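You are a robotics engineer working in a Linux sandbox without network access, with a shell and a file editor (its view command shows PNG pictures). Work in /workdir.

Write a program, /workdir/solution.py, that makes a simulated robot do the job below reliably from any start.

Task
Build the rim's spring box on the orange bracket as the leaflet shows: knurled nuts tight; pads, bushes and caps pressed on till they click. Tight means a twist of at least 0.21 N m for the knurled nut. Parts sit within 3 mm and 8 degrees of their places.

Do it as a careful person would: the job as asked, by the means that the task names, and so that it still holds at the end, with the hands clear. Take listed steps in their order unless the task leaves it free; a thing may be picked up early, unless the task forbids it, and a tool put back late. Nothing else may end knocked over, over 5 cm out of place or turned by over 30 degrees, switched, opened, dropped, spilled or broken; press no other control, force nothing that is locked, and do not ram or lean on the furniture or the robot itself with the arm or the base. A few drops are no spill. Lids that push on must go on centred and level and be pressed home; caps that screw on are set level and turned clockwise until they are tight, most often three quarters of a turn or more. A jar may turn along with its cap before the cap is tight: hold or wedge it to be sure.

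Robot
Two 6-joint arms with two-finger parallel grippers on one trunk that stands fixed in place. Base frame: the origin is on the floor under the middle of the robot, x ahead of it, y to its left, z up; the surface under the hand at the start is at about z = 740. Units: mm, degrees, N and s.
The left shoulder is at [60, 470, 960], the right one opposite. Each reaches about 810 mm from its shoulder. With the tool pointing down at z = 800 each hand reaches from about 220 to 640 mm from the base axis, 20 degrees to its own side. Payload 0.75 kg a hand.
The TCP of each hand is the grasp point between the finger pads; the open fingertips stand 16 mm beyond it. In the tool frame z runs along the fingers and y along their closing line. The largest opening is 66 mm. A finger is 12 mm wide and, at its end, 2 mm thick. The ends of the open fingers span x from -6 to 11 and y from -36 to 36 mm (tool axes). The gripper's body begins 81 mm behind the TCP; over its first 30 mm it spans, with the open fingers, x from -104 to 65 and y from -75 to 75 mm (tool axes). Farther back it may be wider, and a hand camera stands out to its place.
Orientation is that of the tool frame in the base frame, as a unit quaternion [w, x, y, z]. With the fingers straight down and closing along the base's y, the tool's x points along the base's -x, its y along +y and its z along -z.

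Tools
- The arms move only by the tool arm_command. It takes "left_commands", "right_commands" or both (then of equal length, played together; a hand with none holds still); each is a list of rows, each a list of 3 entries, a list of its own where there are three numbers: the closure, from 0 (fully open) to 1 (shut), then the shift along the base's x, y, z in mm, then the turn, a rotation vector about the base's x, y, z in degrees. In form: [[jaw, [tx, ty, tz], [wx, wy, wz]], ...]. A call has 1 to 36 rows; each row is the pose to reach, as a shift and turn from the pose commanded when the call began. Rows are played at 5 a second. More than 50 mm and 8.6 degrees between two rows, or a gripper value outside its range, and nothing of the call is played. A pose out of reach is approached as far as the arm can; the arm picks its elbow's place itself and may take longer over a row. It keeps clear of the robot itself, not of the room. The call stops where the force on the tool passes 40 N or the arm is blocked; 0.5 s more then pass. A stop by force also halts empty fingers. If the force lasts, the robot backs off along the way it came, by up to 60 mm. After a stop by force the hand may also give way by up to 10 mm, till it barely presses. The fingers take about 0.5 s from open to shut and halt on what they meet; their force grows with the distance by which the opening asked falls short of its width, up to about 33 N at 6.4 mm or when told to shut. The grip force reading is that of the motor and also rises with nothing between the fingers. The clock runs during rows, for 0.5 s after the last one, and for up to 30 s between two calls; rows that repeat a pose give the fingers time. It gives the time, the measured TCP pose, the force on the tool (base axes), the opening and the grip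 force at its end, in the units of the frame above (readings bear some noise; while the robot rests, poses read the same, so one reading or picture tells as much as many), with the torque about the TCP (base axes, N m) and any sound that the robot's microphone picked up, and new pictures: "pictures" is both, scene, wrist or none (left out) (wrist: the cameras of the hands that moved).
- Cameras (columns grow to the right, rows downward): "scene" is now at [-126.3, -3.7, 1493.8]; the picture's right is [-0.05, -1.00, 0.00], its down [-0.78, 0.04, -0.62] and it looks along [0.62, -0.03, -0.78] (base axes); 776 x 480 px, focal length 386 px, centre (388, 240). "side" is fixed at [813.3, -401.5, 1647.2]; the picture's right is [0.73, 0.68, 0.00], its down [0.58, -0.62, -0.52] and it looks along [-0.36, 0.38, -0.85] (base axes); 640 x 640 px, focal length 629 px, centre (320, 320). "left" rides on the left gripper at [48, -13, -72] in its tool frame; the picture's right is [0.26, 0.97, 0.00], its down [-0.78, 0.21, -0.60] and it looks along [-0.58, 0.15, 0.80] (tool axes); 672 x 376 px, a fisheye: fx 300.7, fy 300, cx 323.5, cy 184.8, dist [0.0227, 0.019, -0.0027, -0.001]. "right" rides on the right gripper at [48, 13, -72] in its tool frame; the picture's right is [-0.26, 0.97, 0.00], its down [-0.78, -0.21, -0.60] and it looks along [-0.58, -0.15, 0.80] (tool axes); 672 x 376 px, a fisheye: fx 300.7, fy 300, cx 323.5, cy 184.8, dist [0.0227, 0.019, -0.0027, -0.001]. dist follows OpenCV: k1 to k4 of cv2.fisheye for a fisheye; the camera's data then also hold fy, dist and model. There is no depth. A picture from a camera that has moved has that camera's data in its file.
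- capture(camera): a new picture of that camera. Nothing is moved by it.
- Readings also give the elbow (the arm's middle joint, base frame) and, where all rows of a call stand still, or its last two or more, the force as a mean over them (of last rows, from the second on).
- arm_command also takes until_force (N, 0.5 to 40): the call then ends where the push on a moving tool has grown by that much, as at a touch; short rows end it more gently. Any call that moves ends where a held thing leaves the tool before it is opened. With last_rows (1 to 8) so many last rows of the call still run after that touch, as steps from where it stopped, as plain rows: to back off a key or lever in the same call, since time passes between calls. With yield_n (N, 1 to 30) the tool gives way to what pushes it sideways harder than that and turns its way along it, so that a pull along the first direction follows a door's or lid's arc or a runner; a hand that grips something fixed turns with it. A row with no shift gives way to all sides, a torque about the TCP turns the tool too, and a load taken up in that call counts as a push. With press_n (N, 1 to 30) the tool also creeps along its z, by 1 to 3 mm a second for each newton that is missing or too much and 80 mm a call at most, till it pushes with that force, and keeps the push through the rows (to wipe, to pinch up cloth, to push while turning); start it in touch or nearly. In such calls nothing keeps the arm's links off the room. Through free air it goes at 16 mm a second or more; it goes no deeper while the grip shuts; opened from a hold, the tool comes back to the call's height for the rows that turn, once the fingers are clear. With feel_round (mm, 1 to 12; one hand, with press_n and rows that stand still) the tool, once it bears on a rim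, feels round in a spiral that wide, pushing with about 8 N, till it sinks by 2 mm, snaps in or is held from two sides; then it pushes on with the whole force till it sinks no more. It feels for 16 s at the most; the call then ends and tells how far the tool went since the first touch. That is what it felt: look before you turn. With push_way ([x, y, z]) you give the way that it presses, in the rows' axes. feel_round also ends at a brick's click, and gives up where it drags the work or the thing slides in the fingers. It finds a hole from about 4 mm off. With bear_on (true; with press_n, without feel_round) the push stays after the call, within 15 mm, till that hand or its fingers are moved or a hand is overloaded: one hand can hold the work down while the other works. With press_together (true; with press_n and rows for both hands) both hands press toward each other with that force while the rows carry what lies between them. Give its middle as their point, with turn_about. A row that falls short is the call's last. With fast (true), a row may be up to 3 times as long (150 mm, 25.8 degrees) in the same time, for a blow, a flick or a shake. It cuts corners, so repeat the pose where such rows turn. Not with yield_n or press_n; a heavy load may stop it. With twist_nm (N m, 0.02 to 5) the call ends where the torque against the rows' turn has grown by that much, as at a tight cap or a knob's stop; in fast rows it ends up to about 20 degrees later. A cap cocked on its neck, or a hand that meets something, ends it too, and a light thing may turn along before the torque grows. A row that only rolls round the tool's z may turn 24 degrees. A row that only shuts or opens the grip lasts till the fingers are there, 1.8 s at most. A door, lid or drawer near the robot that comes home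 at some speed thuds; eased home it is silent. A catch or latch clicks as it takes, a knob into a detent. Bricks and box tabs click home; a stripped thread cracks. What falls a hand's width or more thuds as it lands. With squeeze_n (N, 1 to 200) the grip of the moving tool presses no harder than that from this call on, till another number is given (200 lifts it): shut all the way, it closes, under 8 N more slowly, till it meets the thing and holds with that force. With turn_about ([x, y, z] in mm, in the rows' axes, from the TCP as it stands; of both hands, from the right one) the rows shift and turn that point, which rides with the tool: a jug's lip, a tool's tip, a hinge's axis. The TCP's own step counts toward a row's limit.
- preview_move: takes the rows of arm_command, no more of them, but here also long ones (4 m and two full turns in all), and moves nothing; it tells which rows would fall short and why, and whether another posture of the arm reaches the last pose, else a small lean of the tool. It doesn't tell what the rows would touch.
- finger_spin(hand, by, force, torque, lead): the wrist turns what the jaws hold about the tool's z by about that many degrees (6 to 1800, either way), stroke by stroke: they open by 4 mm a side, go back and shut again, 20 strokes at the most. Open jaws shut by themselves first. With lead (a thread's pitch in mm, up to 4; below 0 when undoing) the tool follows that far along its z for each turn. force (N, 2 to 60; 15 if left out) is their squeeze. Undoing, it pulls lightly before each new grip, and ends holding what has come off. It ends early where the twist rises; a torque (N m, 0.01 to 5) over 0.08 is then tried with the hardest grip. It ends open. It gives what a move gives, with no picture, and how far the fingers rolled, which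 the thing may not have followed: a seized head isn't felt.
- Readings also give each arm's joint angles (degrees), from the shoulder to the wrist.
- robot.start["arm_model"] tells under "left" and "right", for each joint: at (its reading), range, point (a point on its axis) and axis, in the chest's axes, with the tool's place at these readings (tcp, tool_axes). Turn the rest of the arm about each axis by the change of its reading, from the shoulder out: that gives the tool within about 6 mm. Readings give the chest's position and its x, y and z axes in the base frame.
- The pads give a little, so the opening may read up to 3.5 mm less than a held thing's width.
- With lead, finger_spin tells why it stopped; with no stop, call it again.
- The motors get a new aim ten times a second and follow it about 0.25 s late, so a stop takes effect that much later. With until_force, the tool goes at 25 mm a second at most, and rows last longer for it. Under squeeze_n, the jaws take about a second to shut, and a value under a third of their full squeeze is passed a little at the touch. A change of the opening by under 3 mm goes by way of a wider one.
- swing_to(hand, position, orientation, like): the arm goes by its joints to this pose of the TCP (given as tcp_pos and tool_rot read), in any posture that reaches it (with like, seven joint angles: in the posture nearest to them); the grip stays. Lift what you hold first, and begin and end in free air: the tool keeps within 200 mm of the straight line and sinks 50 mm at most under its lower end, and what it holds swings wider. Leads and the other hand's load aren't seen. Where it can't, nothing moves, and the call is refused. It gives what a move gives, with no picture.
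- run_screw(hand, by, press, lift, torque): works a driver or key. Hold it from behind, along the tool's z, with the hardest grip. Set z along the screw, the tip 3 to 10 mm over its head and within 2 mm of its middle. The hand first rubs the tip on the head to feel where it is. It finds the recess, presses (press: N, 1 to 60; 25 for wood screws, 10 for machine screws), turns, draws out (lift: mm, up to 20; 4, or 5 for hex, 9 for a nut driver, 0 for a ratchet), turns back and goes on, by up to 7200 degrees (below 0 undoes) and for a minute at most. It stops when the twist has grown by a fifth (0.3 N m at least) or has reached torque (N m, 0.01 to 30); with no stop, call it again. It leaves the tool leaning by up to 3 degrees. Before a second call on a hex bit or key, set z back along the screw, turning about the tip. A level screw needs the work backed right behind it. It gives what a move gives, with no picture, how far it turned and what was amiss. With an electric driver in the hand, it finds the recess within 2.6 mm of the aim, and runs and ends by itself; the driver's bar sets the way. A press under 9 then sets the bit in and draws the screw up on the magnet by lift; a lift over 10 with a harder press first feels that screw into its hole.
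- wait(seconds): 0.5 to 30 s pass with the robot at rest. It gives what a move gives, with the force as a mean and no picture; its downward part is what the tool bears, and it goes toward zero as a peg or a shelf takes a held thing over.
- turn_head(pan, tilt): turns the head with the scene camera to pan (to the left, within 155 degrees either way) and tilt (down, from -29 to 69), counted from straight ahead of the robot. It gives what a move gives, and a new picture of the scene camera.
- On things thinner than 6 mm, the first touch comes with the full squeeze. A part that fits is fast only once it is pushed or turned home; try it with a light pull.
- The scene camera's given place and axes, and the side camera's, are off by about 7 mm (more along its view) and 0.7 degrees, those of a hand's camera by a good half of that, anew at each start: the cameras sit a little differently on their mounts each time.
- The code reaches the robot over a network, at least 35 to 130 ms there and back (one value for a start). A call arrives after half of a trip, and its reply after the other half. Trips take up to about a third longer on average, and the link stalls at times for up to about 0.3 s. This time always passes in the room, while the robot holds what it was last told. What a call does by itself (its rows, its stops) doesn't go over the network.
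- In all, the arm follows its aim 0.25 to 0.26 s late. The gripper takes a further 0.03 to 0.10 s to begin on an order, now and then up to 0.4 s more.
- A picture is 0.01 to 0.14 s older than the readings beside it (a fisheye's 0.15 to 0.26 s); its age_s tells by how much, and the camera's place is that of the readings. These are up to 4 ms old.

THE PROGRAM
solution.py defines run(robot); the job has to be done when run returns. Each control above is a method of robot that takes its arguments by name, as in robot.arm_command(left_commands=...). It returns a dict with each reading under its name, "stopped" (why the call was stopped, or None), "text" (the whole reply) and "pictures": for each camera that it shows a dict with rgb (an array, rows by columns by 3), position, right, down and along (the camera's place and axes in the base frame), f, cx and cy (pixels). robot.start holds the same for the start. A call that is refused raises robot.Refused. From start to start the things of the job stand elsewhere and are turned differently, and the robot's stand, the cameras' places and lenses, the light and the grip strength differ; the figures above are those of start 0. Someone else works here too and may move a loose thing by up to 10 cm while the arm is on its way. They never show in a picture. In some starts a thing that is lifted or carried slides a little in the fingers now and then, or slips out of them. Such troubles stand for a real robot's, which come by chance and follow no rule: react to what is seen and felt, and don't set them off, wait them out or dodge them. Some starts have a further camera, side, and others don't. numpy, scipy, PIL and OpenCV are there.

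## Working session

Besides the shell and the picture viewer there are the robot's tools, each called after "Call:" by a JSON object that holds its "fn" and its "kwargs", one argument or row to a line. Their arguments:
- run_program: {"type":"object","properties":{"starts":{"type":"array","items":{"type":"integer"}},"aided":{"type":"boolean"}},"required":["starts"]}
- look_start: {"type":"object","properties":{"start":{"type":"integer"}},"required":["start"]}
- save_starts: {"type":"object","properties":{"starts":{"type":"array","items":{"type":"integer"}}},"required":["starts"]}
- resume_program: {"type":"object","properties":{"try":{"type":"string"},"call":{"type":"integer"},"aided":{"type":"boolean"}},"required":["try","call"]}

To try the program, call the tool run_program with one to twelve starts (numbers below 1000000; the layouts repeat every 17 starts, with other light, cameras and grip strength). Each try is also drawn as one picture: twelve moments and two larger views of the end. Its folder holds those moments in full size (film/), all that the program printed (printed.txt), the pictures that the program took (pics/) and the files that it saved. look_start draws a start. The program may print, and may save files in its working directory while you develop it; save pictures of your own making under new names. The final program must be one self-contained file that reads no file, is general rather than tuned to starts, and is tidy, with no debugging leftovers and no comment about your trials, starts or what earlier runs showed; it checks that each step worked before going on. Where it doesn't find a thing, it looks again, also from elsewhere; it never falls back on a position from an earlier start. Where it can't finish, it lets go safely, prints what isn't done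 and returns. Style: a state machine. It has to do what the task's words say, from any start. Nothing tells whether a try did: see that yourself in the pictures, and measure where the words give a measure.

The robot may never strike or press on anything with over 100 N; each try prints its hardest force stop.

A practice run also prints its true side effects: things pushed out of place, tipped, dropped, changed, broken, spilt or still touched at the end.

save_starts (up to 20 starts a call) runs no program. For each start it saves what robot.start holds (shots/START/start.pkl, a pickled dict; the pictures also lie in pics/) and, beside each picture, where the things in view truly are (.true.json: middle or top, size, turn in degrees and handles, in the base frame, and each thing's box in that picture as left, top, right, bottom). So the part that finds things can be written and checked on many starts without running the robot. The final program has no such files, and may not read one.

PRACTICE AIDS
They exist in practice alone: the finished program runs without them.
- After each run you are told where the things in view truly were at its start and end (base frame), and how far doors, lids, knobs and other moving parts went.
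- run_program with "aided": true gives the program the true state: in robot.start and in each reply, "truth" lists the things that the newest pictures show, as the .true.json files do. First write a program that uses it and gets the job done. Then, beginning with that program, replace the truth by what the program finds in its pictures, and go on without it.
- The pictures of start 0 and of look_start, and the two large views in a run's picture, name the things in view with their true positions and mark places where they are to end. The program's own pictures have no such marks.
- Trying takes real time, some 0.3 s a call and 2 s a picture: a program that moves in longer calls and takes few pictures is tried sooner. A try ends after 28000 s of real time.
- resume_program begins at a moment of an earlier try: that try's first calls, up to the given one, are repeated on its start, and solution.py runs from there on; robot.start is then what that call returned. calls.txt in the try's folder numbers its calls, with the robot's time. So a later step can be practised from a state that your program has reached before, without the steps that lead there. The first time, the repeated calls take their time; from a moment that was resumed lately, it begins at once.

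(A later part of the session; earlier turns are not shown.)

Call:
{"fn": "run_program", "kwargs": {
  "starts": [310,311,312,313,314,315,316,317,318],
  "aided": true
}}

```text
start 310: the program ran to its end; ended at 1148 s after 708 calls; force stops 0; side effects: none; picture: runs/053_start310/film.png
truly, at the start (base frame, mm): rim bracket middle [609.0, 28.0, 794.0], turned -85.0 degrees; rocker plate middle [659.0, 229.0, 754.0], turned -76.0 degrees; hinge pin middle [676.0, -246.0, 770.0], turned -12.0 degrees; spring cup middle [479.0, 324.0, 757.0], turned -69.0 degrees; coil spring middle [521.0, -153.0, 774.0], turned -64.0 degrees; spring keeper middle [565.0, -243.0, 758.0], turned -64.0 degrees; keeper washer middle [473.0, -176.0, 761.0], turned -64.0 degrees; spring cup middle [497.0, 278.0, 757.0], turned -69.0 degrees; coil spring middle [543.0, -198.0, 774.0], turned 6.0 degrees; spring keeper middle [586.0, -288.0, 758.0], turned -64.0 degrees; keeper washer middle [495.0, -221.0, 761.0], turned -64.0 degrees; pin cap middle [700.0, -128.0, 770.0], turned -12.0 degrees; bump pad middle [413.0, 353.0, 760.0], turned -69.0 degrees; mounting bush middle [448.0, 259.0, 759.0], turned -69.0 degrees; knurled nut middle [517.0, -266.0, 758.0], turned -64.0 degrees; thread cap middle [448.0, -244.0, 759.0], turned -64.0 degrees
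truly, at the end (base frame, mm): rim bracket middle [314.0, -9.0, 794.0], turned -90.0 degrees; rocker plate middle [319.0, -10.0, 775.0], turned -90.0 degrees; hinge pin middle [264.0, -7.0, 771.0], turned 180.0 degrees; spring cup middle [479.0, 325.0, 757.0], turned -69.0 degrees; coil spring middle [520.0, -153.0, 774.0], turned -65.0 degrees; spring keeper middle [563.0, -244.0, 758.0], turned -65.0 degrees; keeper washer middle [473.0, -176.0, 761.0], turned -65.0 degrees; spring cup middle [497.0, 278.0, 757.0], turned -69.0 degrees; coil spring middle [542.0, -199.0, 774.0], turned 5.0 degrees; spring keeper middle [580.0, -292.0, 758.0], turned -75.0 degrees; keeper washer middle [494.0, -221.0, 761.0], turned -65.0 degrees; pin cap middle [322.0, 54.0, 754.0], turned 157.0 degrees; bump pad middle [373.0, -39.0, 753.0], turned 132.0 degrees; mounting bush middle [448.0, 259.0, 759.0], turned -69.0 degrees; knurled nut middle [515.0, -266.0, 758.0], turned -65.0 degrees; thread cap middle [447.0, -243.0, 759.0], turned -65.0 degrees
Setback in FIT: the pin has left the fingers
Setback in FETCH: the right hand has come down on something
Setback in FETCH: the right hand has come down on something
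Setback in FIT: the pin does not go on
Setback in FIT: the bracket is not where it was
Setback in FIT: the pin cap has left the fingers
Setback in FETCH: the right arm does not reach
Setback in RECOVER: the left arm does not reach
Setback in RECOVER: the left arm does not reach
Setback in RECOVER: the left arm does not reach
Setback in RECOVER: the left arm does not reach
Setback in RECOVER: the left arm does not reach
Setback in RECOVER: the left arm does not reach
Setback in RECOVER: the left arm does not reach
Setback in RECOVER: the left arm does not reach
Setback in RECOVER: the left arm does not reach
Setback in RECOVER: the left arm does not reach
Setback in FINISH: the left arm does not reach
Not done, since the left arm does not reach: pin cap

start 311: the program crashed; ended at 1301 s after 708 calls; force stops 0; side effects: none; picture: runs/053_start311/film.png
truly, at the start (base frame, mm): rim bracket middle [567.0, 8.0, 794.0], turned -95.0 degrees; rocker plate middle [653.0, 211.0, 754.0], turned -95.0 degrees; hinge pin middle [699.0, -232.0, 770.0], turned 3.0 degrees; spring cup middle [504.0, 279.0, 757.0], turned -106.0 degrees; coil spring middle [589.0, -201.0, 774.0], turned -111.0 degrees; spring keeper middle [554.0, -295.0, 758.0], turned -111.0 degrees; keeper washer middle [540.0, -182.0, 761.0], turned -111.0 degrees; spring cup middle [491.0, 231.0, 757.0], turned -106.0 degrees; coil spring middle [572.0, -248.0, 774.0], turned -41.0 degrees; spring keeper middle [537.0, -342.0, 758.0], turned -111.0 degrees; keeper washer middle [522.0, -229.0, 761.0], turned -111.0 degrees; pin cap middle [692.0, -112.0, 770.0], turned 3.0 degrees; bump pad middle [468.0, 341.0, 760.0], turned -106.0 degrees; mounting bush middle [441.0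, 245.0, 759.0], turned -106.0 degrees; knurled nut middle [505.0, -276.0, 758.0], turned -111.0 degrees; thread cap middle [473.0, -211.0, 759.0], turned -111.0 degrees
truly, at the end (base frame, mm): rim bracket middle [326.0, -16.0, 794.0], turned -89.0 degrees; rocker plate middle [331.0, -15.0, 775.0], turned -89.0 degrees; hinge pin middle [275.0, -15.0, 771.0], turned 1.0 degrees; spring cup middle [504.0, 279.0, 757.0], turned -106.0 degrees; coil spring middle [589.0, -201.0, 774.0], turned -110.0 degrees; spring keeper middle [554.0, -295.0, 758.0], turned -110.0 degrees; keeper washer middle [549.0, -187.0, 758.0], turned -100.0 degrees; spring cup middle [491.0, 231.0, 757.0], turned -106.0 degrees; coil spring middle [572.0, -248.0, 774.0], turned -41.0 degrees; spring keeper middle [537.0, -341.0, 758.0], turned -110.0 degrees; keeper washer middle [522.0, -229.0, 761.0], turned -110.0 degrees; pin cap middle [458.0, -16.0, 749.0], turned 33.0 degrees; bump pad middle [385.0, -45.0, 753.0], turned 91.0 degrees; mounting bush middle [441.0, 245.0, 759.0], turned -106.0 degrees; knurled nut middle [505.0, -276.0, 758.0], turned -111.0 degrees; thread cap middle [473.0, -211.0, 759.0], turned -111.0 degrees
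Setback in FIT: the rocker has left the fingers
Setback in FIT: the bracket is not where it was
Setback in FIX: the pin sticks
Setback in FETCH: the bracket is not where it was
Setback in FETCH: the bracket is not where it was
Setback in FETCH: the bracket is not where it was
Setback in FETCH: the bracket is not where it was
Setback in FETCH: the bracket is not where it was
Setback in FETCH: the bracket is not where it was
Setback in FETCH: the bracket is not where it was
Setback in FETCH: the bracket is not where it was
Setback in FETCH: the bracket is not where it was
cap

start 312: the program ran to its end; ended at 763 s after 449 calls; force stops 0; side effects: none; picture: runs/053_start312/film.png
truly, at the start (base frame, mm): rim bracket middle [529.0, 14.0, 794.0], turned -88.0 degrees; rocker plate middle [666.0, 245.0, 754.0], turned -78.0 degrees; hinge pin middle [688.0, -220.0, 770.0], turned -1.0 degrees; spring cup middle [501.0, 324.0, 757.0], turned -99.0 degrees; coil spring middle [580.0, -182.0, 774.0], turned -96.0 degrees; spring keeper middle [571.0, -281.0, 758.0], turned -96.0 degrees; keeper washer middle [527.0, -177.0, 761.0], turned -96.0 degrees; spring cup middle [493.0, 274.0, 757.0], turned -99.0 degrees; coil spring middle [575.0, -232.0, 774.0], turned -26.0 degrees; spring keeper middle [566.0, -331.0, 758.0], turned -96.0 degrees; keeper washer middle [523.0, -226.0, 761.0], turned -96.0 degrees; pin cap middle [689.0, -100.0, 770.0], turned -1.0 degrees; bump pad middle [457.0, 381.0, 760.0], turned -99.0 degrees; mounting bush middle [442.0, 282.0, 759.0], turned -99.0 degrees; knurled nut middle [518.0, -276.0, 758.0], turned -96.0 degrees; thread cap middle [471.0, -221.0, 759.0], turned -96.0 degrees
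truly, at the end (base frame, mm): rim bracket middle [303.0, 7.0, 794.0], turned -89.0 degrees; rocker plate middle [308.0, 7.0, 775.0], turned -90.0 degrees; hinge pin middle [253.0, 8.0, 771.0], turned 1.0 degrees; spring cup middle [501.0, 323.0, 757.0], turned -99.0 degrees; coil spring middle [581.0, -182.0, 774.0], turned -96.0 degrees; spring keeper middle [571.0, -281.0, 758.0], turned -96.0 degrees; keeper washer middle [528.0, -177.0, 761.0], turned -96.0 degrees; spring cup middle [493.0, 274.0, 757.0], turned -99.0 degrees; coil spring middle [576.0, -231.0, 774.0], turned -28.0 degrees; spring keeper middle [566.0, -331.0, 758.0], turned -96.0 degrees; keeper washer middle [523.0, -226.0, 761.0], turned -96.0 degrees; pin cap middle [252.0, 73.0, 771.0], turned -180.0 degrees; bump pad middle [361.0, -23.0, 753.0], turned 102.0 degrees; mounting bush middle [442.0, 282.0, 759.0], turned -99.0 degrees; knurled nut middle [518.0, -276.0, 758.0], turned -96.0 degrees; thread cap middle [471.0, -221.0, 759.0], turned -96.0 degrees
Setback in FIT: the bracket is not where it was
Setback in FIT: the pin cap has left the fingers

start 313: the program crashed; ended at 1454 s after 768 calls; force stops 1, the hardest at 40 N; side effects: none; picture: runs/053_start313/film.png
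truly, at the start (base frame, mm): rim bracket middle [596.0, 30.0, 794.0], turned -98.0 degrees; rocker plate middle [650.0, 254.0, 754.0], turned -93.0 degrees; hinge pin middle [670.0, -273.0, 770.0], turned 1.0 degrees; spring cup middle [509.0, 313.0, 757.0], turned -93.0 degrees; coil spring middle [588.0, -150.0, 774.0], turned -85.0 degrees; spring keeper middle [597.0, -249.0, 758.0], turned -85.0 degrees; keeper washer middle [535.0, -155.0, 761.0], turned -85.0 degrees; spring cup middle [507.0, 263.0, 757.0], turned -93.0 degrees; coil spring middle [592.0, -199.0, 774.0], turned -15.0 degrees; spring keeper middle [602.0, -299.0, 758.0], turned -85.0 degrees; keeper washer middle [540.0, -204.0, 761.0], turned -85.0 degrees; pin cap middle [667.0, -153.0, 770.0], turned 1.0 degrees; bump pad middle [460.0, 365.0, 760.0], turned -93.0 degrees; mounting bush middle [455.0, 266.0, 759.0], turned -93.0 degrees; knurled nut middle [544.0, -254.0, 758.0], turned -85.0 degrees; thread cap middle [488.0, -209.0, 759.0], turned -85.0 degrees
truly, at the end (base frame, mm): rim bracket middle [318.0, -8.0, 794.0], turned -90.0 degrees; rocker plate middle [323.0, -9.0, 775.0], turned -90.0 degrees; hinge pin middle [670.0, -273.0, 770.0], turned 1.0 degrees; spring cup middle [509.0, 312.0, 757.0], turned -93.0 degrees; coil spring middle [340.0, -37.0, 791.0], turned -71.0 degrees; spring keeper middle [340.0, -36.0, 820.0], turned -153.0 degrees; keeper washer middle [340.0, -36.0, 827.0], turned -123.0 degrees; spring cup middle [340.0, -37.0, 770.0], turned -132.0 degrees; coil spring middle [592.0, -199.0, 774.0], turned -15.0 degrees; spring keeper middle [602.0, -299.0, 758.0], turned -85.0 degrees; keeper washer middle [540.0, -204.0, 761.0], turned -85.0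 degrees; pin cap middle [667.0, -153.0, 770.0], turned 1.0 degrees; bump pad middle [376.0, -39.0, 753.0], turned 107.0 degrees; mounting bush middle [455.0, 265.0, 759.0], turned -93.0 degrees; knurled nut middle [722.0, 210.0, 754.0], turned 33.0 degrees; thread cap middle [488.0, -209.0, 759.0], turned -85.0 degrees
Setback in BRING: the bracket is not where it was
Setback in BRING: the bracket is not where it was
Setback in FIT: the cup has left the fingers
Setback in CHECK: the cup is not on its seat
Setback in REGRASP: the cup is not where it was
Setback in REGRASP: the right arm was stopped in row 1 (right hand): the force on the tool passed its limit at 40 N (the readings are from after the stop); the commanded pose is now the measured one
Setback in REGRASP: the cup is not where it was
Setback in REGRASP: the cup is not where it was
Setback in FIT: the keeper has left the fingers
Setback in FETCH: the nut is not where it was
Setback in FIT: the nut has left the fingers
cap

start 314: the program crashed; ended at 1451 s after 704 calls; force stops 0; side effects: none; picture: runs/053_start314/film.png
truly, at the start (base frame, mm): rim bracket middle [533.0, 28.0, 794.0], turned -81.0 degrees; rocker plate middle [666.0, 206.0, 754.0], turned -83.0 degrees; hinge pin middle [690.0, -240.0, 770.0], turned 9.0 degrees; spring cup middle [516.0, 289.0, 757.0], turned -107.0 degrees; coil spring middle [578.0, -148.0, 774.0], turned -90.0 degrees; spring keeper middle [577.0, -248.0, 758.0], turned -90.0 degrees; keeper washer middle [525.0, -148.0, 761.0], turned -90.0 degrees; spring cup middle [501.0, 242.0, 757.0], turned -107.0 degrees; coil spring middle [578.0, -198.0, 774.0], turned -20.0 degrees; spring keeper middle [577.0, -298.0, 758.0], turned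 -90.0 degrees; keeper washer middle [525.0, -198.0, 761.0], turned -90.0 degrees; pin cap middle [671.0, -121.0, 770.0], turned 9.0 degrees; bump pad middle [480.0, 352.0, 760.0], turned -107.0 degrees; mounting bush middle [452.0, 256.0, 759.0], turned -107.0 degrees; knurled nut middle [524.0, -248.0, 758.0], turned -90.0 degrees; thread cap middle [473.0, -198.0, 759.0], turned -90.0 degrees
truly, at the end (base frame, mm): rim bracket middle [323.0, -15.0, 794.0], turned -89.0 degrees; rocker plate middle [328.0, -16.0, 775.0], turned -89.0 degrees; hinge pin middle [690.0, -240.0, 770.0], turned 9.0 degrees; spring cup middle [516.0, 289.0, 757.0], turned -107.0 degrees; coil spring middle [344.0, 14.0, 791.0], turned 25.0 degrees; spring keeper middle [343.0, 14.0, 815.0], turned -82.0 degrees; keeper washer middle [344.0, 14.0, 822.0], turned -172.0 degrees; spring cup middle [343.0, 13.0, 770.0], turned -11.0 degrees; coil spring middle [578.0, -198.0, 774.0], turned -20.0 degrees; spring keeper middle [577.0, -298.0, 758.0], turned -90.0 degrees; keeper washer middle [525.0, -198.0, 761.0], turned -90.0 degrees; pin cap middle [671.0, -121.0, 770.0], turned 9.0 degrees; bump pad middle [381.0, -43.0, 753.0], turned 97.0 degrees; mounting bush middle [452.0, 256.0, 759.0], turned -107.0 degrees; knurled nut middle [344.0, 14.0, 838.0], turned -95.0 degrees; thread cap middle [473.0, -198.0, 759.0], turned -90.0 degrees
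Setback in FETCH: the pad is not where it was
Setback in FIT: the spring has left the fingers
Setback in SEARCH: the spring is nowhere to be seen
Setback in REGRASP: the spring is not where it was
Setback in REGRASP: the left hand has come down on something
Setback in FIT: the washer has left the fingers
cap

start 315: the program ran to its end; ended at 1156 s after 582 calls; force stops 0; side effects: none; picture: runs/053_start315/film.png
truly, at the start (base frame, mm): rim bracket middle [550.0, 27.0, 794.0], turned -92.0 degrees; rocker plate middle [668.0, 248.0, 754.0], turned -99.0 degrees; hinge pin middle [667.0, -245.0, 770.0], turned -10.0 degrees; spring cup middle [485.0, 297.0, 757.0], turned -91.0 degrees; coil spring middle [574.0, -157.0, 774.0], turned -93.0 degrees; spring keeper middle [568.0, -257.0, 758.0], turned -93.0 degrees; keeper washer middle [521.0, -154.0, 761.0], turned -93.0 degrees; spring cup middle [484.0, 247.0, 757.0], turned -91.0 degrees; coil spring middle [571.0, -207.0, 774.0], turned -23.0 degrees; spring keeper middle [565.0, -307.0, 758.0], turned -93.0 degrees; keeper washer middle [518.0, -204.0, 761.0], turned -93.0 degrees; pin cap middle [689.0, -127.0, 770.0], turned -10.0 degrees; bump pad middle [434.0, 348.0, 760.0], turned -91.0 degrees; mounting bush middle [432.0, 248.0, 759.0], turned -91.0 degrees; knurled nut middle [515.0, -254.0, 758.0], turned -93.0 degrees; thread cap middle [466.0, -201.0, 759.0], turned -93.0 degrees
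truly, at the end (base frame, mm): rim bracket middle [318.0, -12.0, 794.0], turned -90.0 degrees; rocker plate middle [323.0, -11.0, 775.0], turned -91.0 degrees; hinge pin middle [667.0, -245.0, 770.0], turned -10.0 degrees; spring cup middle [485.0, 296.0, 757.0], turned -91.0 degrees; coil spring middle [340.0, -41.0, 791.0], turned -76.0 degrees; spring keeper middle [341.0, -40.0, 815.0], turned -76.0 degrees; keeper washer middle [285.0, -30.0, 772.0], turned -79.0 degrees; spring cup middle [340.0, -40.0, 770.0], turned -90.0 degrees; coil spring middle [571.0, -207.0, 774.0], turned -23.0 degrees; spring keeper middle [565.0, -307.0, 758.0], turned -93.0 degrees; keeper washer middle [518.0, -204.0, 761.0], turned -93.0 degrees; pin cap middle [689.0, -127.0, 770.0], turned -10.0 degrees; bump pad middle [376.0, -42.0, 753.0], turned 113.0 degrees; mounting bush middle [432.0, 248.0, 759.0], turned -91.0 degrees; knurled nut middle [515.0, -254.0, 758.0], turned -93.0 degrees; thread cap middle [466.0, -201.0, 759.0], turned -93.0 degrees
Setback in FIT: the washer has left the fingers
Setback in SEARCH: the washer is nowhere to be seen
Setback in SEARCH: the washer is nowhere to be seen
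Setback in SEARCH: the washer is nowhere to be seen
Setback in SEARCH: the washer is nowhere to be seen
Not done, since the washer is nowhere to be seen: washer, nut, thread cap

start 316: the program ran to its end; ended at 1266 s after 695 calls; force stops 0; side effects: none; picture: runs/053_start316/film.png
truly, at the start (base frame, mm): rim bracket middle [619.0, 29.0, 794.0], turned -89.0 degrees; rocker plate middle [651.0, 238.0, 754.0], turned -99.0 degrees; hinge pin middle [628.0, -278.0, 770.0], turned 14.0 degrees; spring cup middle [483.0, 246.0, 757.0], turned -95.0 degrees; coil spring middle [482.0, -114.0, 774.0], turned -80.0 degrees; spring keeper middle [499.0, -213.0, 758.0], turned -80.0 degrees; keeper washer middle [430.0, -123.0, 761.0], turned -80.0 degrees; spring cup middle [479.0, 196.0, 757.0], turned -95.0 degrees; coil spring middle [490.0, -163.0, 774.0], turned -10.0 degrees; spring keeper middle [507.0, -262.0, 758.0], turned -80.0 degrees; keeper washer middle [438.0, -172.0, 761.0], turned -80.0 degrees; pin cap middle [600.0, -162.0, 770.0], turned 14.0 degrees; bump pad middle [435.0, 300.0, 760.0], turned -95.0 degrees; mounting bush middle [427.0, 201.0, 759.0], turned -95.0 degrees; knurled nut middle [447.0, -221.0, 758.0], turned -80.0 degrees; thread cap middle [387.0, -181.0, 759.0], turned -80.0 degrees
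truly, at the end (base frame, mm): rim bracket middle [336.0, -26.0, 794.0], turned -91.0 degrees; rocker plate middle [340.0, -26.0, 775.0], turned -91.0 degrees; hinge pin middle [628.0, -278.0, 770.0], turned 14.0 degrees; spring cup middle [463.0, 243.0, 757.0], turned -107.0 degrees; coil spring middle [359.0, 2.0, 791.0], turned -137.0 degrees; spring keeper middle [359.0, 2.0, 815.0], turned -167.0 degrees; keeper washer middle [435.0, -145.0, 761.0], turned -79.0 degrees; spring cup middle [359.0, 1.0, 770.0], turned 46.0 degrees; coil spring middle [496.0, -185.0, 774.0], turned -8.0 degrees; spring keeper middle [516.0, -283.0, 758.0], turned -79.0 degrees; keeper washer middle [445.0, -193.0, 761.0], turned -79.0 degrees; pin cap middle [600.0, -162.0, 770.0], turned 14.0 degrees; bump pad middle [393.0, -57.0, 753.0], turned 100.0 degrees; mounting bush middle [399.0, 210.0, 759.0], turned -107.0 degrees; knurled nut middle [454.0, -243.0, 758.0], turned -79.0 degrees; thread cap middle [394.0, -204.0, 759.0], turned -80.0 degrees
Setback in FETCH: the left hand has come down on something
Setback in FIT: the cup has left the fingers
Setback in REGRASP: the cup was missed
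Setback in FIT: the spring has left the fingers
Setback in CHECK: the spring is not on its seat
Setback in FETCH: the keeper is not where it was
Setback in FIT: the keeper has left the fingers

start 317: the program ran to its end; ended at 684 s after 424 calls; force stops 0; side effects: none; picture: runs/053_start317/film.png
truly, at the start (base frame, mm): rim bracket middle [541.0, 26.0, 794.0], turned -115.0 degrees; rocker plate middle [669.0, 242.0, 754.0], turned -101.0 degrees; hinge pin middle [677.0, -262.0, 770.0], turned -4.0 degrees; spring cup middle [443.0, 305.0, 757.0], turned -80.0 degrees; coil spring middle [493.0, -182.0, 774.0], turned -57.0 degrees; spring keeper middle [548.0, -266.0, 758.0], turned -57.0 degrees; keeper washer middle [449.0, -211.0, 761.0], turned -57.0 degrees; spring cup middle [452.0, 256.0, 757.0], turned -80.0 degrees; coil spring middle [521.0, -224.0, 774.0], turned 13.0 degrees; spring keeper middle [575.0, -308.0, 758.0], turned -57.0 degrees; keeper washer middle [476.0, -253.0, 761.0], turned -57.0 degrees; pin cap middle [686.0, -143.0, 770.0], turned -4.0 degrees; bump pad middle [383.0, 345.0, 760.0], turned -80.0 degrees; mounting bush middle [401.0, 247.0, 759.0], turned -80.0 degrees; knurled nut middle [504.0, -295.0, 758.0], turned -57.0 degrees; thread cap middle [433.0, -282.0, 759.0], turned -57.0 degrees
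truly, at the end (base frame, mm): rim bracket middle [310.0, -15.0, 794.0], turned -91.0 degrees; rocker plate middle [669.0, 242.0, 754.0], turned -101.0 degrees; hinge pin middle [677.0, -262.0, 770.0], turned -4.0 degrees; spring cup middle [443.0, 305.0, 757.0], turned -80.0 degrees; coil spring middle [493.0, -182.0, 774.0], turned -57.0 degrees; spring keeper middle [333.0, 13.0, 753.0], turned 11.0 degrees; keeper washer middle [333.0, 13.0, 746.0], turned -110.0 degrees; spring cup middle [452.0, 256.0, 757.0], turned -80.0 degrees; coil spring middle [521.0, -224.0, 774.0], turned 13.0 degrees; spring keeper middle [576.0, -308.0, 758.0], turned -57.0 degrees; keeper washer middle [331.0, -43.0, 746.0], turned 44.0 degrees; pin cap middle [686.0, -143.0, 770.0], turned -4.0 degrees; bump pad middle [383.0, 345.0, 760.0], turned -80.0 degrees; mounting bush middle [401.0, 247.0, 759.0], turned -80.0 degrees; knurled nut middle [307.0, -72.0, 751.0], turned -143.0 degrees; thread cap middle [332.0, 13.0, 846.0], turned -16.0 degrees
Setback in FIT: the washer has left the fingers
Setback in FIT: the keeper has left the fingers
Setback in FIT: the washer has left the fingers
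Setback in FIT: the nut has left the fingers
Setback in FETCH: the nut is not where it was
Setback in FIT: the thread cap has left the fingers

start 318: the program ran to its end; ended at 732 s after 419 calls; force stops 0; side effects: none; picture: runs/053_start318/film.png
truly, at the start (base frame, mm): rim bracket middle [533.0, 8.0, 794.0], turned -94.0 degrees; rocker plate middle [649.0, 204.0, 754.0], turned -98.0 degrees; hinge pin middle [696.0, -285.0, 770.0], turned -3.0 degrees; spring cup middle [510.0, 272.0, 757.0], turned -92.0 degrees; coil spring middle [514.0, -142.0, 774.0], turned -85.0 degrees; spring keeper middle [524.0, -242.0, 758.0], turned -85.0 degrees; keeper washer middle [461.0, -147.0, 761.0], turned -85.0 degrees; spring cup middle [508.0, 222.0, 757.0], turned -92.0 degrees; coil spring middle [519.0, -192.0, 774.0], turned -15.0 degrees; spring keeper middle [528.0, -292.0, 758.0], turned -85.0 degrees; keeper washer middle [466.0, -197.0, 761.0], turned -85.0 degrees; pin cap middle [702.0, -166.0, 770.0], turned -3.0 degrees; bump pad middle [459.0, 324.0, 760.0], turned -92.0 degrees; mounting bush middle [456.0, 224.0, 759.0], turned -92.0 degrees; knurled nut middle [471.0, -247.0, 758.0], turned -85.0 degrees; thread cap middle [414.0, -202.0, 759.0], turned -85.0 degrees
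truly, at the end (base frame, mm): rim bracket middle [328.0, -12.0, 794.0], turned -90.0 degrees; rocker plate middle [649.0, 204.0, 754.0], turned -98.0 degrees; hinge pin middle [696.0, -285.0, 770.0], turned -3.0 degrees; spring cup middle [510.0, 271.0, 757.0], turned -92.0 degrees; coil spring middle [514.0, -142.0, 774.0], turned -85.0 degrees; spring keeper middle [524.0, -242.0, 758.0], turned -85.0 degrees; keeper washer middle [461.0, -147.0, 761.0], turned -85.0 degrees; spring cup middle [350.0, 16.0, 750.0], turned -64.0 degrees; coil spring middle [519.0, -192.0, 774.0], turned -15.0 degrees; spring keeper middle [528.0, -292.0, 758.0], turned -85.0 degrees; keeper washer middle [466.0, -197.0, 761.0], turned -85.0 degrees; pin cap middle [702.0, -166.0, 770.0], turned -3.0 degrees; bump pad middle [460.0, 323.0, 760.0], turned -92.0 degrees; mounting bush middle [373.0, -86.0, 748.0], turned 4.0 degrees; knurled nut middle [471.0, -247.0, 758.0], turned -85.0 degrees; thread cap middle [414.0, -202.0, 759.0], turned -85.0 degrees
Setback in FIT: the bush has left the fingers
Setback in FIT: the pad has left the fingers
Setback in FIT: the bush has left the fingers
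Setback in FIX: the bush does not click
Setback in FIT: the cup has left the fingers
```

```bash
cd /workdir; cp solution_051.py solution.py; for d in runs/053_start31[0-6]; do echo "== $d"; grep -E "FORCED|RECOVERED|GAVE UP|TROUBLE|DOUBTS" $d/log.txt | sed 's/  */ /g; s/TROUBLE //' | cut -c1-100 | uniq -f3 | head -14; done; grep -h " mount " runs/053_*/log.txt | awk '{print $(NF-1)}' | tr '\n' ' '
```

```text
== runs/053_start310
[ 359.5 #232] FORCED DROP pin 0.25 [ 566.4 -219.3 901.2]
[ 364.1 #234] the pin has left the fingers
[ 433.3 #262] the right hand has come down on something
[ 660.9 #385] the pin does not go on
[ 805.8 #478] the bracket is not where it was
[ 925.0 #549] RECOVERED pin in 566 setbacks 5 TRUE [264.0,-80.0,771.0]T88
[1053.5 #621] FORCED DROP pin cap 0.89 [284.2 65. 904.9]
[1057.3 #624] the pin cap has left the fingers
[1099.6 #645] the right arm does not reach
[1104.0 #651] the left arm does not reach
== runs/053_start311
[ 315.6 #196] FORCED DROP rocker -0.28 [585.4 427.6 864.5]
[ 321.0 #198] the rocker has left the fingers
[ 423.1 #257] RECOVERED rocker in 108 setbacks 1 TRUE 
[ 462.9 #276] FORCED DROP pin 0.32 [ 550.3 -214.9 895.6]
[ 467.1 #278] the bracket is not where it was
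[ 550.2 #314] the pin sticks
[ 667.9 #383] RECOVERED pin in 205 setbacks 2 TRUE [278.0,-83.0,771.0]T88
[ 761.8 #435] the bracket is not where it was
[1020.4 #566] the bracket is not where it was
== runs/053_start312
[ 362.9 #231] FORCED DROP pin 0.3 [ 544.7 -193.2 897.8]
[ 367.3 #233] the bracket is not where it was
[ 476.6 #283] RECOVERED pin in 114 setbacks 1 TRUE [255.0,-67.0,771.0]T88
[ 603.4 #355] FORCED DROP pin cap 0.02 [429.1 11.2 899.9]
[ 607.9 #358] the pin cap has left the fingers
[ 732.7 #431] RECOVERED pin cap in 129 setbacks 1 TRUE [252.0,72.0,771.0]T90
== runs/053_start313
[ 25.8 #17] the bracket is not where it was
[ 379.6 #238] FORCED DROP cup 0.97 [342.5 -33.4 891.2]
[ 382.0 #240] the cup has left the fingers
[ 458.1 #285] RECOVERED cup in 78 setbacks 1 TRUE [509.0,312.0,757.0] [369.0,-66.0,761.0]T53
[ 460.3 #287] the cup is not on its seat
[ 516.7 #311] the cup is not where it was
[ 586.0 #339] the right arm was stopped in row 1 (right hand): the force on the tool passed its limi
[ 638.8 #359] the cup is not where it was
[ 838.2 #452] RECOVERED cup in 459 setbacks 11 TRUE [509.0,312.0,757.0] [343.0,-36.0,770.0]
[ 905.9 #493] CHECK DOUBTS spring 6.00350264632803
[ 930.6 #505] CHECK DOUBTS spring 6.650800347668422
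[ 974.5 #528] FORCED DROP keeper 0.92 [359.8 -46. 896. ]
[ 976.9 #530] the keeper has left the fingers
[1083.6 #586] RECOVERED keeper in 109 setbacks 2 TRUE [342.0,-36.0,820.0]T180 [602.0,-299.0,758.0]
== runs/053_start314
[ 144.4 #95] the pad is not where it was
[ 447.6 #265] FORCED DROP spring 1.06 [335.2 27.8 917.6]
[ 450.1 #267] the spring has left the fingers
[ 641.4 #334] the spring is nowhere to be seen
[ 703.7 #359] the spring is not where it was
[ 893.5 #426] the left hand has come down on something
[1216.6 #564] RECOVERED spring in 769 setbacks 10 TRUE [343.0,13.0,791.0] [578.0,-198.0,774.0]
[1299.1 #611] FORCED DROP washer 0.99 [343.7 16.6 891.1]
[1302.4 #613] the washer has left the fingers
[1395.5 #668] RECOVERED washer in 96 setbacks 1 TRUE [344.0,14.0,822.0] [525.0,-198.0,761.0]
== runs/053_start315
[ 501.7 #303] FORCED DROP washer 1.02 [338.4 -34.5 893.6]
[ 504.6 #305] the washer has left the fingers
[ 673.6 #380] the washer is nowhere to be seen
[1143.0 #575] the washer is nowhere to be seen
== runs/053_start316
[ 288.5 #184] the left hand has come down on something
[ 437.9 #264] FORCED DROP cup 1.08 [335.3 -1.1 887. ]
[ 442.3 #266] the cup has left the fingers
[ 518.8 #299] the cup was missed
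[ 731.5 #395] RECOVERED cup in 294 setbacks 5 TRUE [463.0,243.0,757.0] [351.0,12.0,770.0]
[ 765.6 #412] FORCED DROP spring 0.8 [378. -12.3 908.1]
[ 768.1 #414] the spring has left the fingers
[ 928.0 #522] RECOVERED spring in 162 setbacks 1 TRUE [357.0,4.0,796.0]T8 [496.0,-182.0,774.0]
[ 930.2 #524] the spring is not on its seat
[ 943.1 #531] RECOVERED spring in 178 setbacks 2 TRUE [358.0,2.0,796.0]T9 [496.0,-184.0,774.0]
[ 965.8 #541] CHECK DOUBTS spring 7.209635926688492
[ 965.8 #541] RECOVERED spring in 200 setbacks 2 TRUE [360.0,2.0,796.0]T8 [496.0,-184.0,774.0]
[1006.5 #564] the keeper is not where it was
[1052.4 #591] FORCED DROP keeper 1.07 [347.2 16.5 892.7]
0.99 0.98 0.97 0.96 0.97 0.93 0.98 0.93 0.99 0.98 0.99 0.95 1.0 0.94 0.97 0.96 0.95 0.96 
```

```bash
cd /workdir; W=140 ./L 053_start311 "#424" "play|settle" | head -22; echo; W=140 ./L 053_start313 "." "play|settle" | sed -n 4,26p; echo; W=140 ./L 053_start316 "#172" "play" | head -24
```

```text
429 sight bracket [-1. 1.9 0.4 0.4 0.1 -0.1] share 0.91 219 v232_bracket
431 sight bracket [0.4 -0.6 0.2 -0.1 0.2 0.2] share 0.9 227 v233_bracket
431 push pin [1.3 2.8 -1.] [-2.4, -6.0, 2.1] TRUE [276.0,-16.0,771.0]T90
433 sight bracket [-3. 2.1 -2. -0. 0.3 -0.6] share 0.87 400 v234_bracket
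435 sight failed bracket 0.43359375 222 v235_lost_bracket
435 TROUBLE the bracket is not where it was
435 ==== RECOVER pin cap
443 ==== SEARCH pin cap
447 survey bracket [320.8 -10.] 1.1 0.75 0.82
447 survey right tray [505.5 -245.] -20.6 0.72 0.91
447 survey left tray [467.2 269.9] -14.8 0.73 0.85
447 survey rack [686.2 -224.] 2.1 0.75 0.93
447 HUNT pin cap [451.5 -9.9 9.] [(0.59, [455.0, -10.0, 0.0])] v239_head
449 sight bracket [-2.8 -11.1 -2.5 -0.5 -0.7 0.1] share 1.0 81 v240_bracket
449 LOOK FOR pin cap [455. -10. 0.] 125 [(np.float64(0.99), 'table', [452.0, -7.0, 9.0], [-0.6, 0.8, -0.0])] TRUE [458.0,-16.0,749.0]T90 v24
451 sight bracket [2.1 3.8 0.6 -1.1 -0.6 0.1] share 0.79 236 v242_bracket
451 LOOK FOR pin cap [452.2 -7.2 8.6] 64.25 [(np.float64(1.2), 'table', [453.0, -4.0, 8.0], [-0.6, 0.8, -0.0])] TRUE [458.0,-16.0,749.0]T90 
453 sight bracket [-0.2 -0.1 -0.6 -0.1 -0.1 -0.] share 0.79 220 v244_bracket
453 LOOK FOR pin cap [453.4 -3.8 8.2] 64.25 [(np.float64(1.21), 'table', [453.0, -4.0, 8.0], [-0.5, 0.9, -0.0])] TRUE [458.0,-16.0,749.0]T90
453 ==== NEXT pin cap
453 ==== FETCH pin cap
455 sight bracket [-10.4 5.8 -0.3 1.1 1.3 1.9] share 0.91 514 v246_bracket

3 left mount [9.9 0.9 -3.9 -0.2 -0.3 0.3] 0.98 v001_cal
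4 right mount [3.3 3. -1.9 0.3 -0. -0.6] 0.93 v002_cal
4 ==== SURVEY pad
6 survey bracket [599.7 13.4] -8.1 0.89 0.97
6 survey rocker [647. 236.7] -2.6 0.95 0.9
6 survey right tray [546. -246.8] 4.8 0.67 0.89
6 survey left tray [485.2 274.1] -2.5 0.7 0.82
6 survey rack [676.2 -290.1] -0.9 0.71 0.76
6 ==== NEXT pad
6 ==== BRING pad
6 drag left [0. -21. 0.]
8 sight bracket [-12. 7.8 6.2 1.2 -0.5 1.7] share 0.69 191 v004_bracket
10 sight bracket [-1. 0.1 0.2 0. 0.1 0.] share 0.61 138 v005_bracket
12 gap 4.6
13 sight bracket [6.7 0.6 -1.7 -0.5 -0.1 0.2] share 0.68 55 v006_bracket
15 sight bracket [2.8 2.6 -0.7 -0.2 0.2 3.] share 0.79 52 v007_bracket
15 lag [576.2 21.3] [-7.3 -3.8 -0.2 0. 0. -3.4] sag [0.2 -0. 0.1 0. 0.2 -0.2]
17 sight failed bracket 0.8909090909090909 49 v008_lost_bracket
17 TROUBLE the bracket is not where it was
17 ==== RECOVER pad
22 ==== SURVEY pad
25 survey bracket [579.1 23.] -2.5 0.9 0.97
25 survey rocker [646.9 236.8] -2.7 0.95 0.91

173 sight bracket [-0.9 -1.3 -0.7 -0.1 0.1 -0.8] share 0.86 461 v078_bracket
175 sight bracket [0.8 0.3 0.1 -0.1 -0.1 -0.1] share 0.86 469 v079_bracket
177 sight rocker [10.1 5.2 0.1 0.1 -1.2 -0.4] share 1.0 239 v080_rocker
177 hold rocker tool [4.7 -4.7 -89.9] 23.0
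179 sight rocker [17.5 18.3 0.7 0.3 -0.1 0.2] share 0.99 182 v081_rocker
181 sight rocker [25.8 26.9 -0.2 0. -0. 0.8] share 0.98 154 v082_rocker
182 settle [-23.3 -1.1 8.7] 23.4 8.7 tilt 0.8
183 settle [-30.8 14.5 -8.8] 34.0 -8.8 tilt 1.4
184 settle [-18.3 8.7 8.4] 20.3 8.4 tilt 0.8
184 TROUBLE the left hand has come down on something
184 ==== RECOVER rocker
192 ==== SEARCH rocker
192 ==== SURVEY rocker
196 survey bracket [317. -6.4] 2.6 0.71 0.83
196 survey rocker [683.2 279.3] -7.8 0.92 0.91
196 survey right tray [433.5 -190.7] 9.5 0.66 0.91
196 survey left tray [421.6 231.6] -16.4 0.7 0.9
196 survey rack [614. -265.5] 14.0 0.59 0.78
196 ==== NEXT rocker
198 sight bracket [-0.2 -0.1 2.5 -0. 0.1 -0.] share 0.87 449 v086_bracket
200 sight bracket [-1. 1. -2.1 0.1 -0.1 0.2] share 0.91 514 v087_bracket
200 ==== FETCH rocker
202 sight bracket [-0.2 -0.3 -0.6 -0.1 -0. -0.] share 0.85 490 v088_bracket
204 sight bracket [-11.7 -3.4 -0.2 0. 1.4 0.4] share 0.86 469 v089_bracket
```

```bash
cd /workdir && ls && wc -l src/* && ls runs 2>/dev/null | tail -12
```

```text
H
L
S
build.py
ctr
dev
final.py
lay.py
m.png
m1.png
m2.png
mont.py
pics
runs
shots
solution.py
solution_051.py
src
src_041
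src_043
src_044
src_045
src_047
src_048
src_049
src_051
start0
      0 src/__pycache__
    247 src/a_geometry.py
    242 src/b_vision.py
    213 src/c_kit.py
    381 src/d_arm.py
    256 src/e_world.py
    184 src/f_plans.py
    528 src/g_job.py
    398 src/h_steps.py
      7 src/head.txt
    276 src/i_machine.py
   2732 totalwc: src/__pycache__: Is a directory
```

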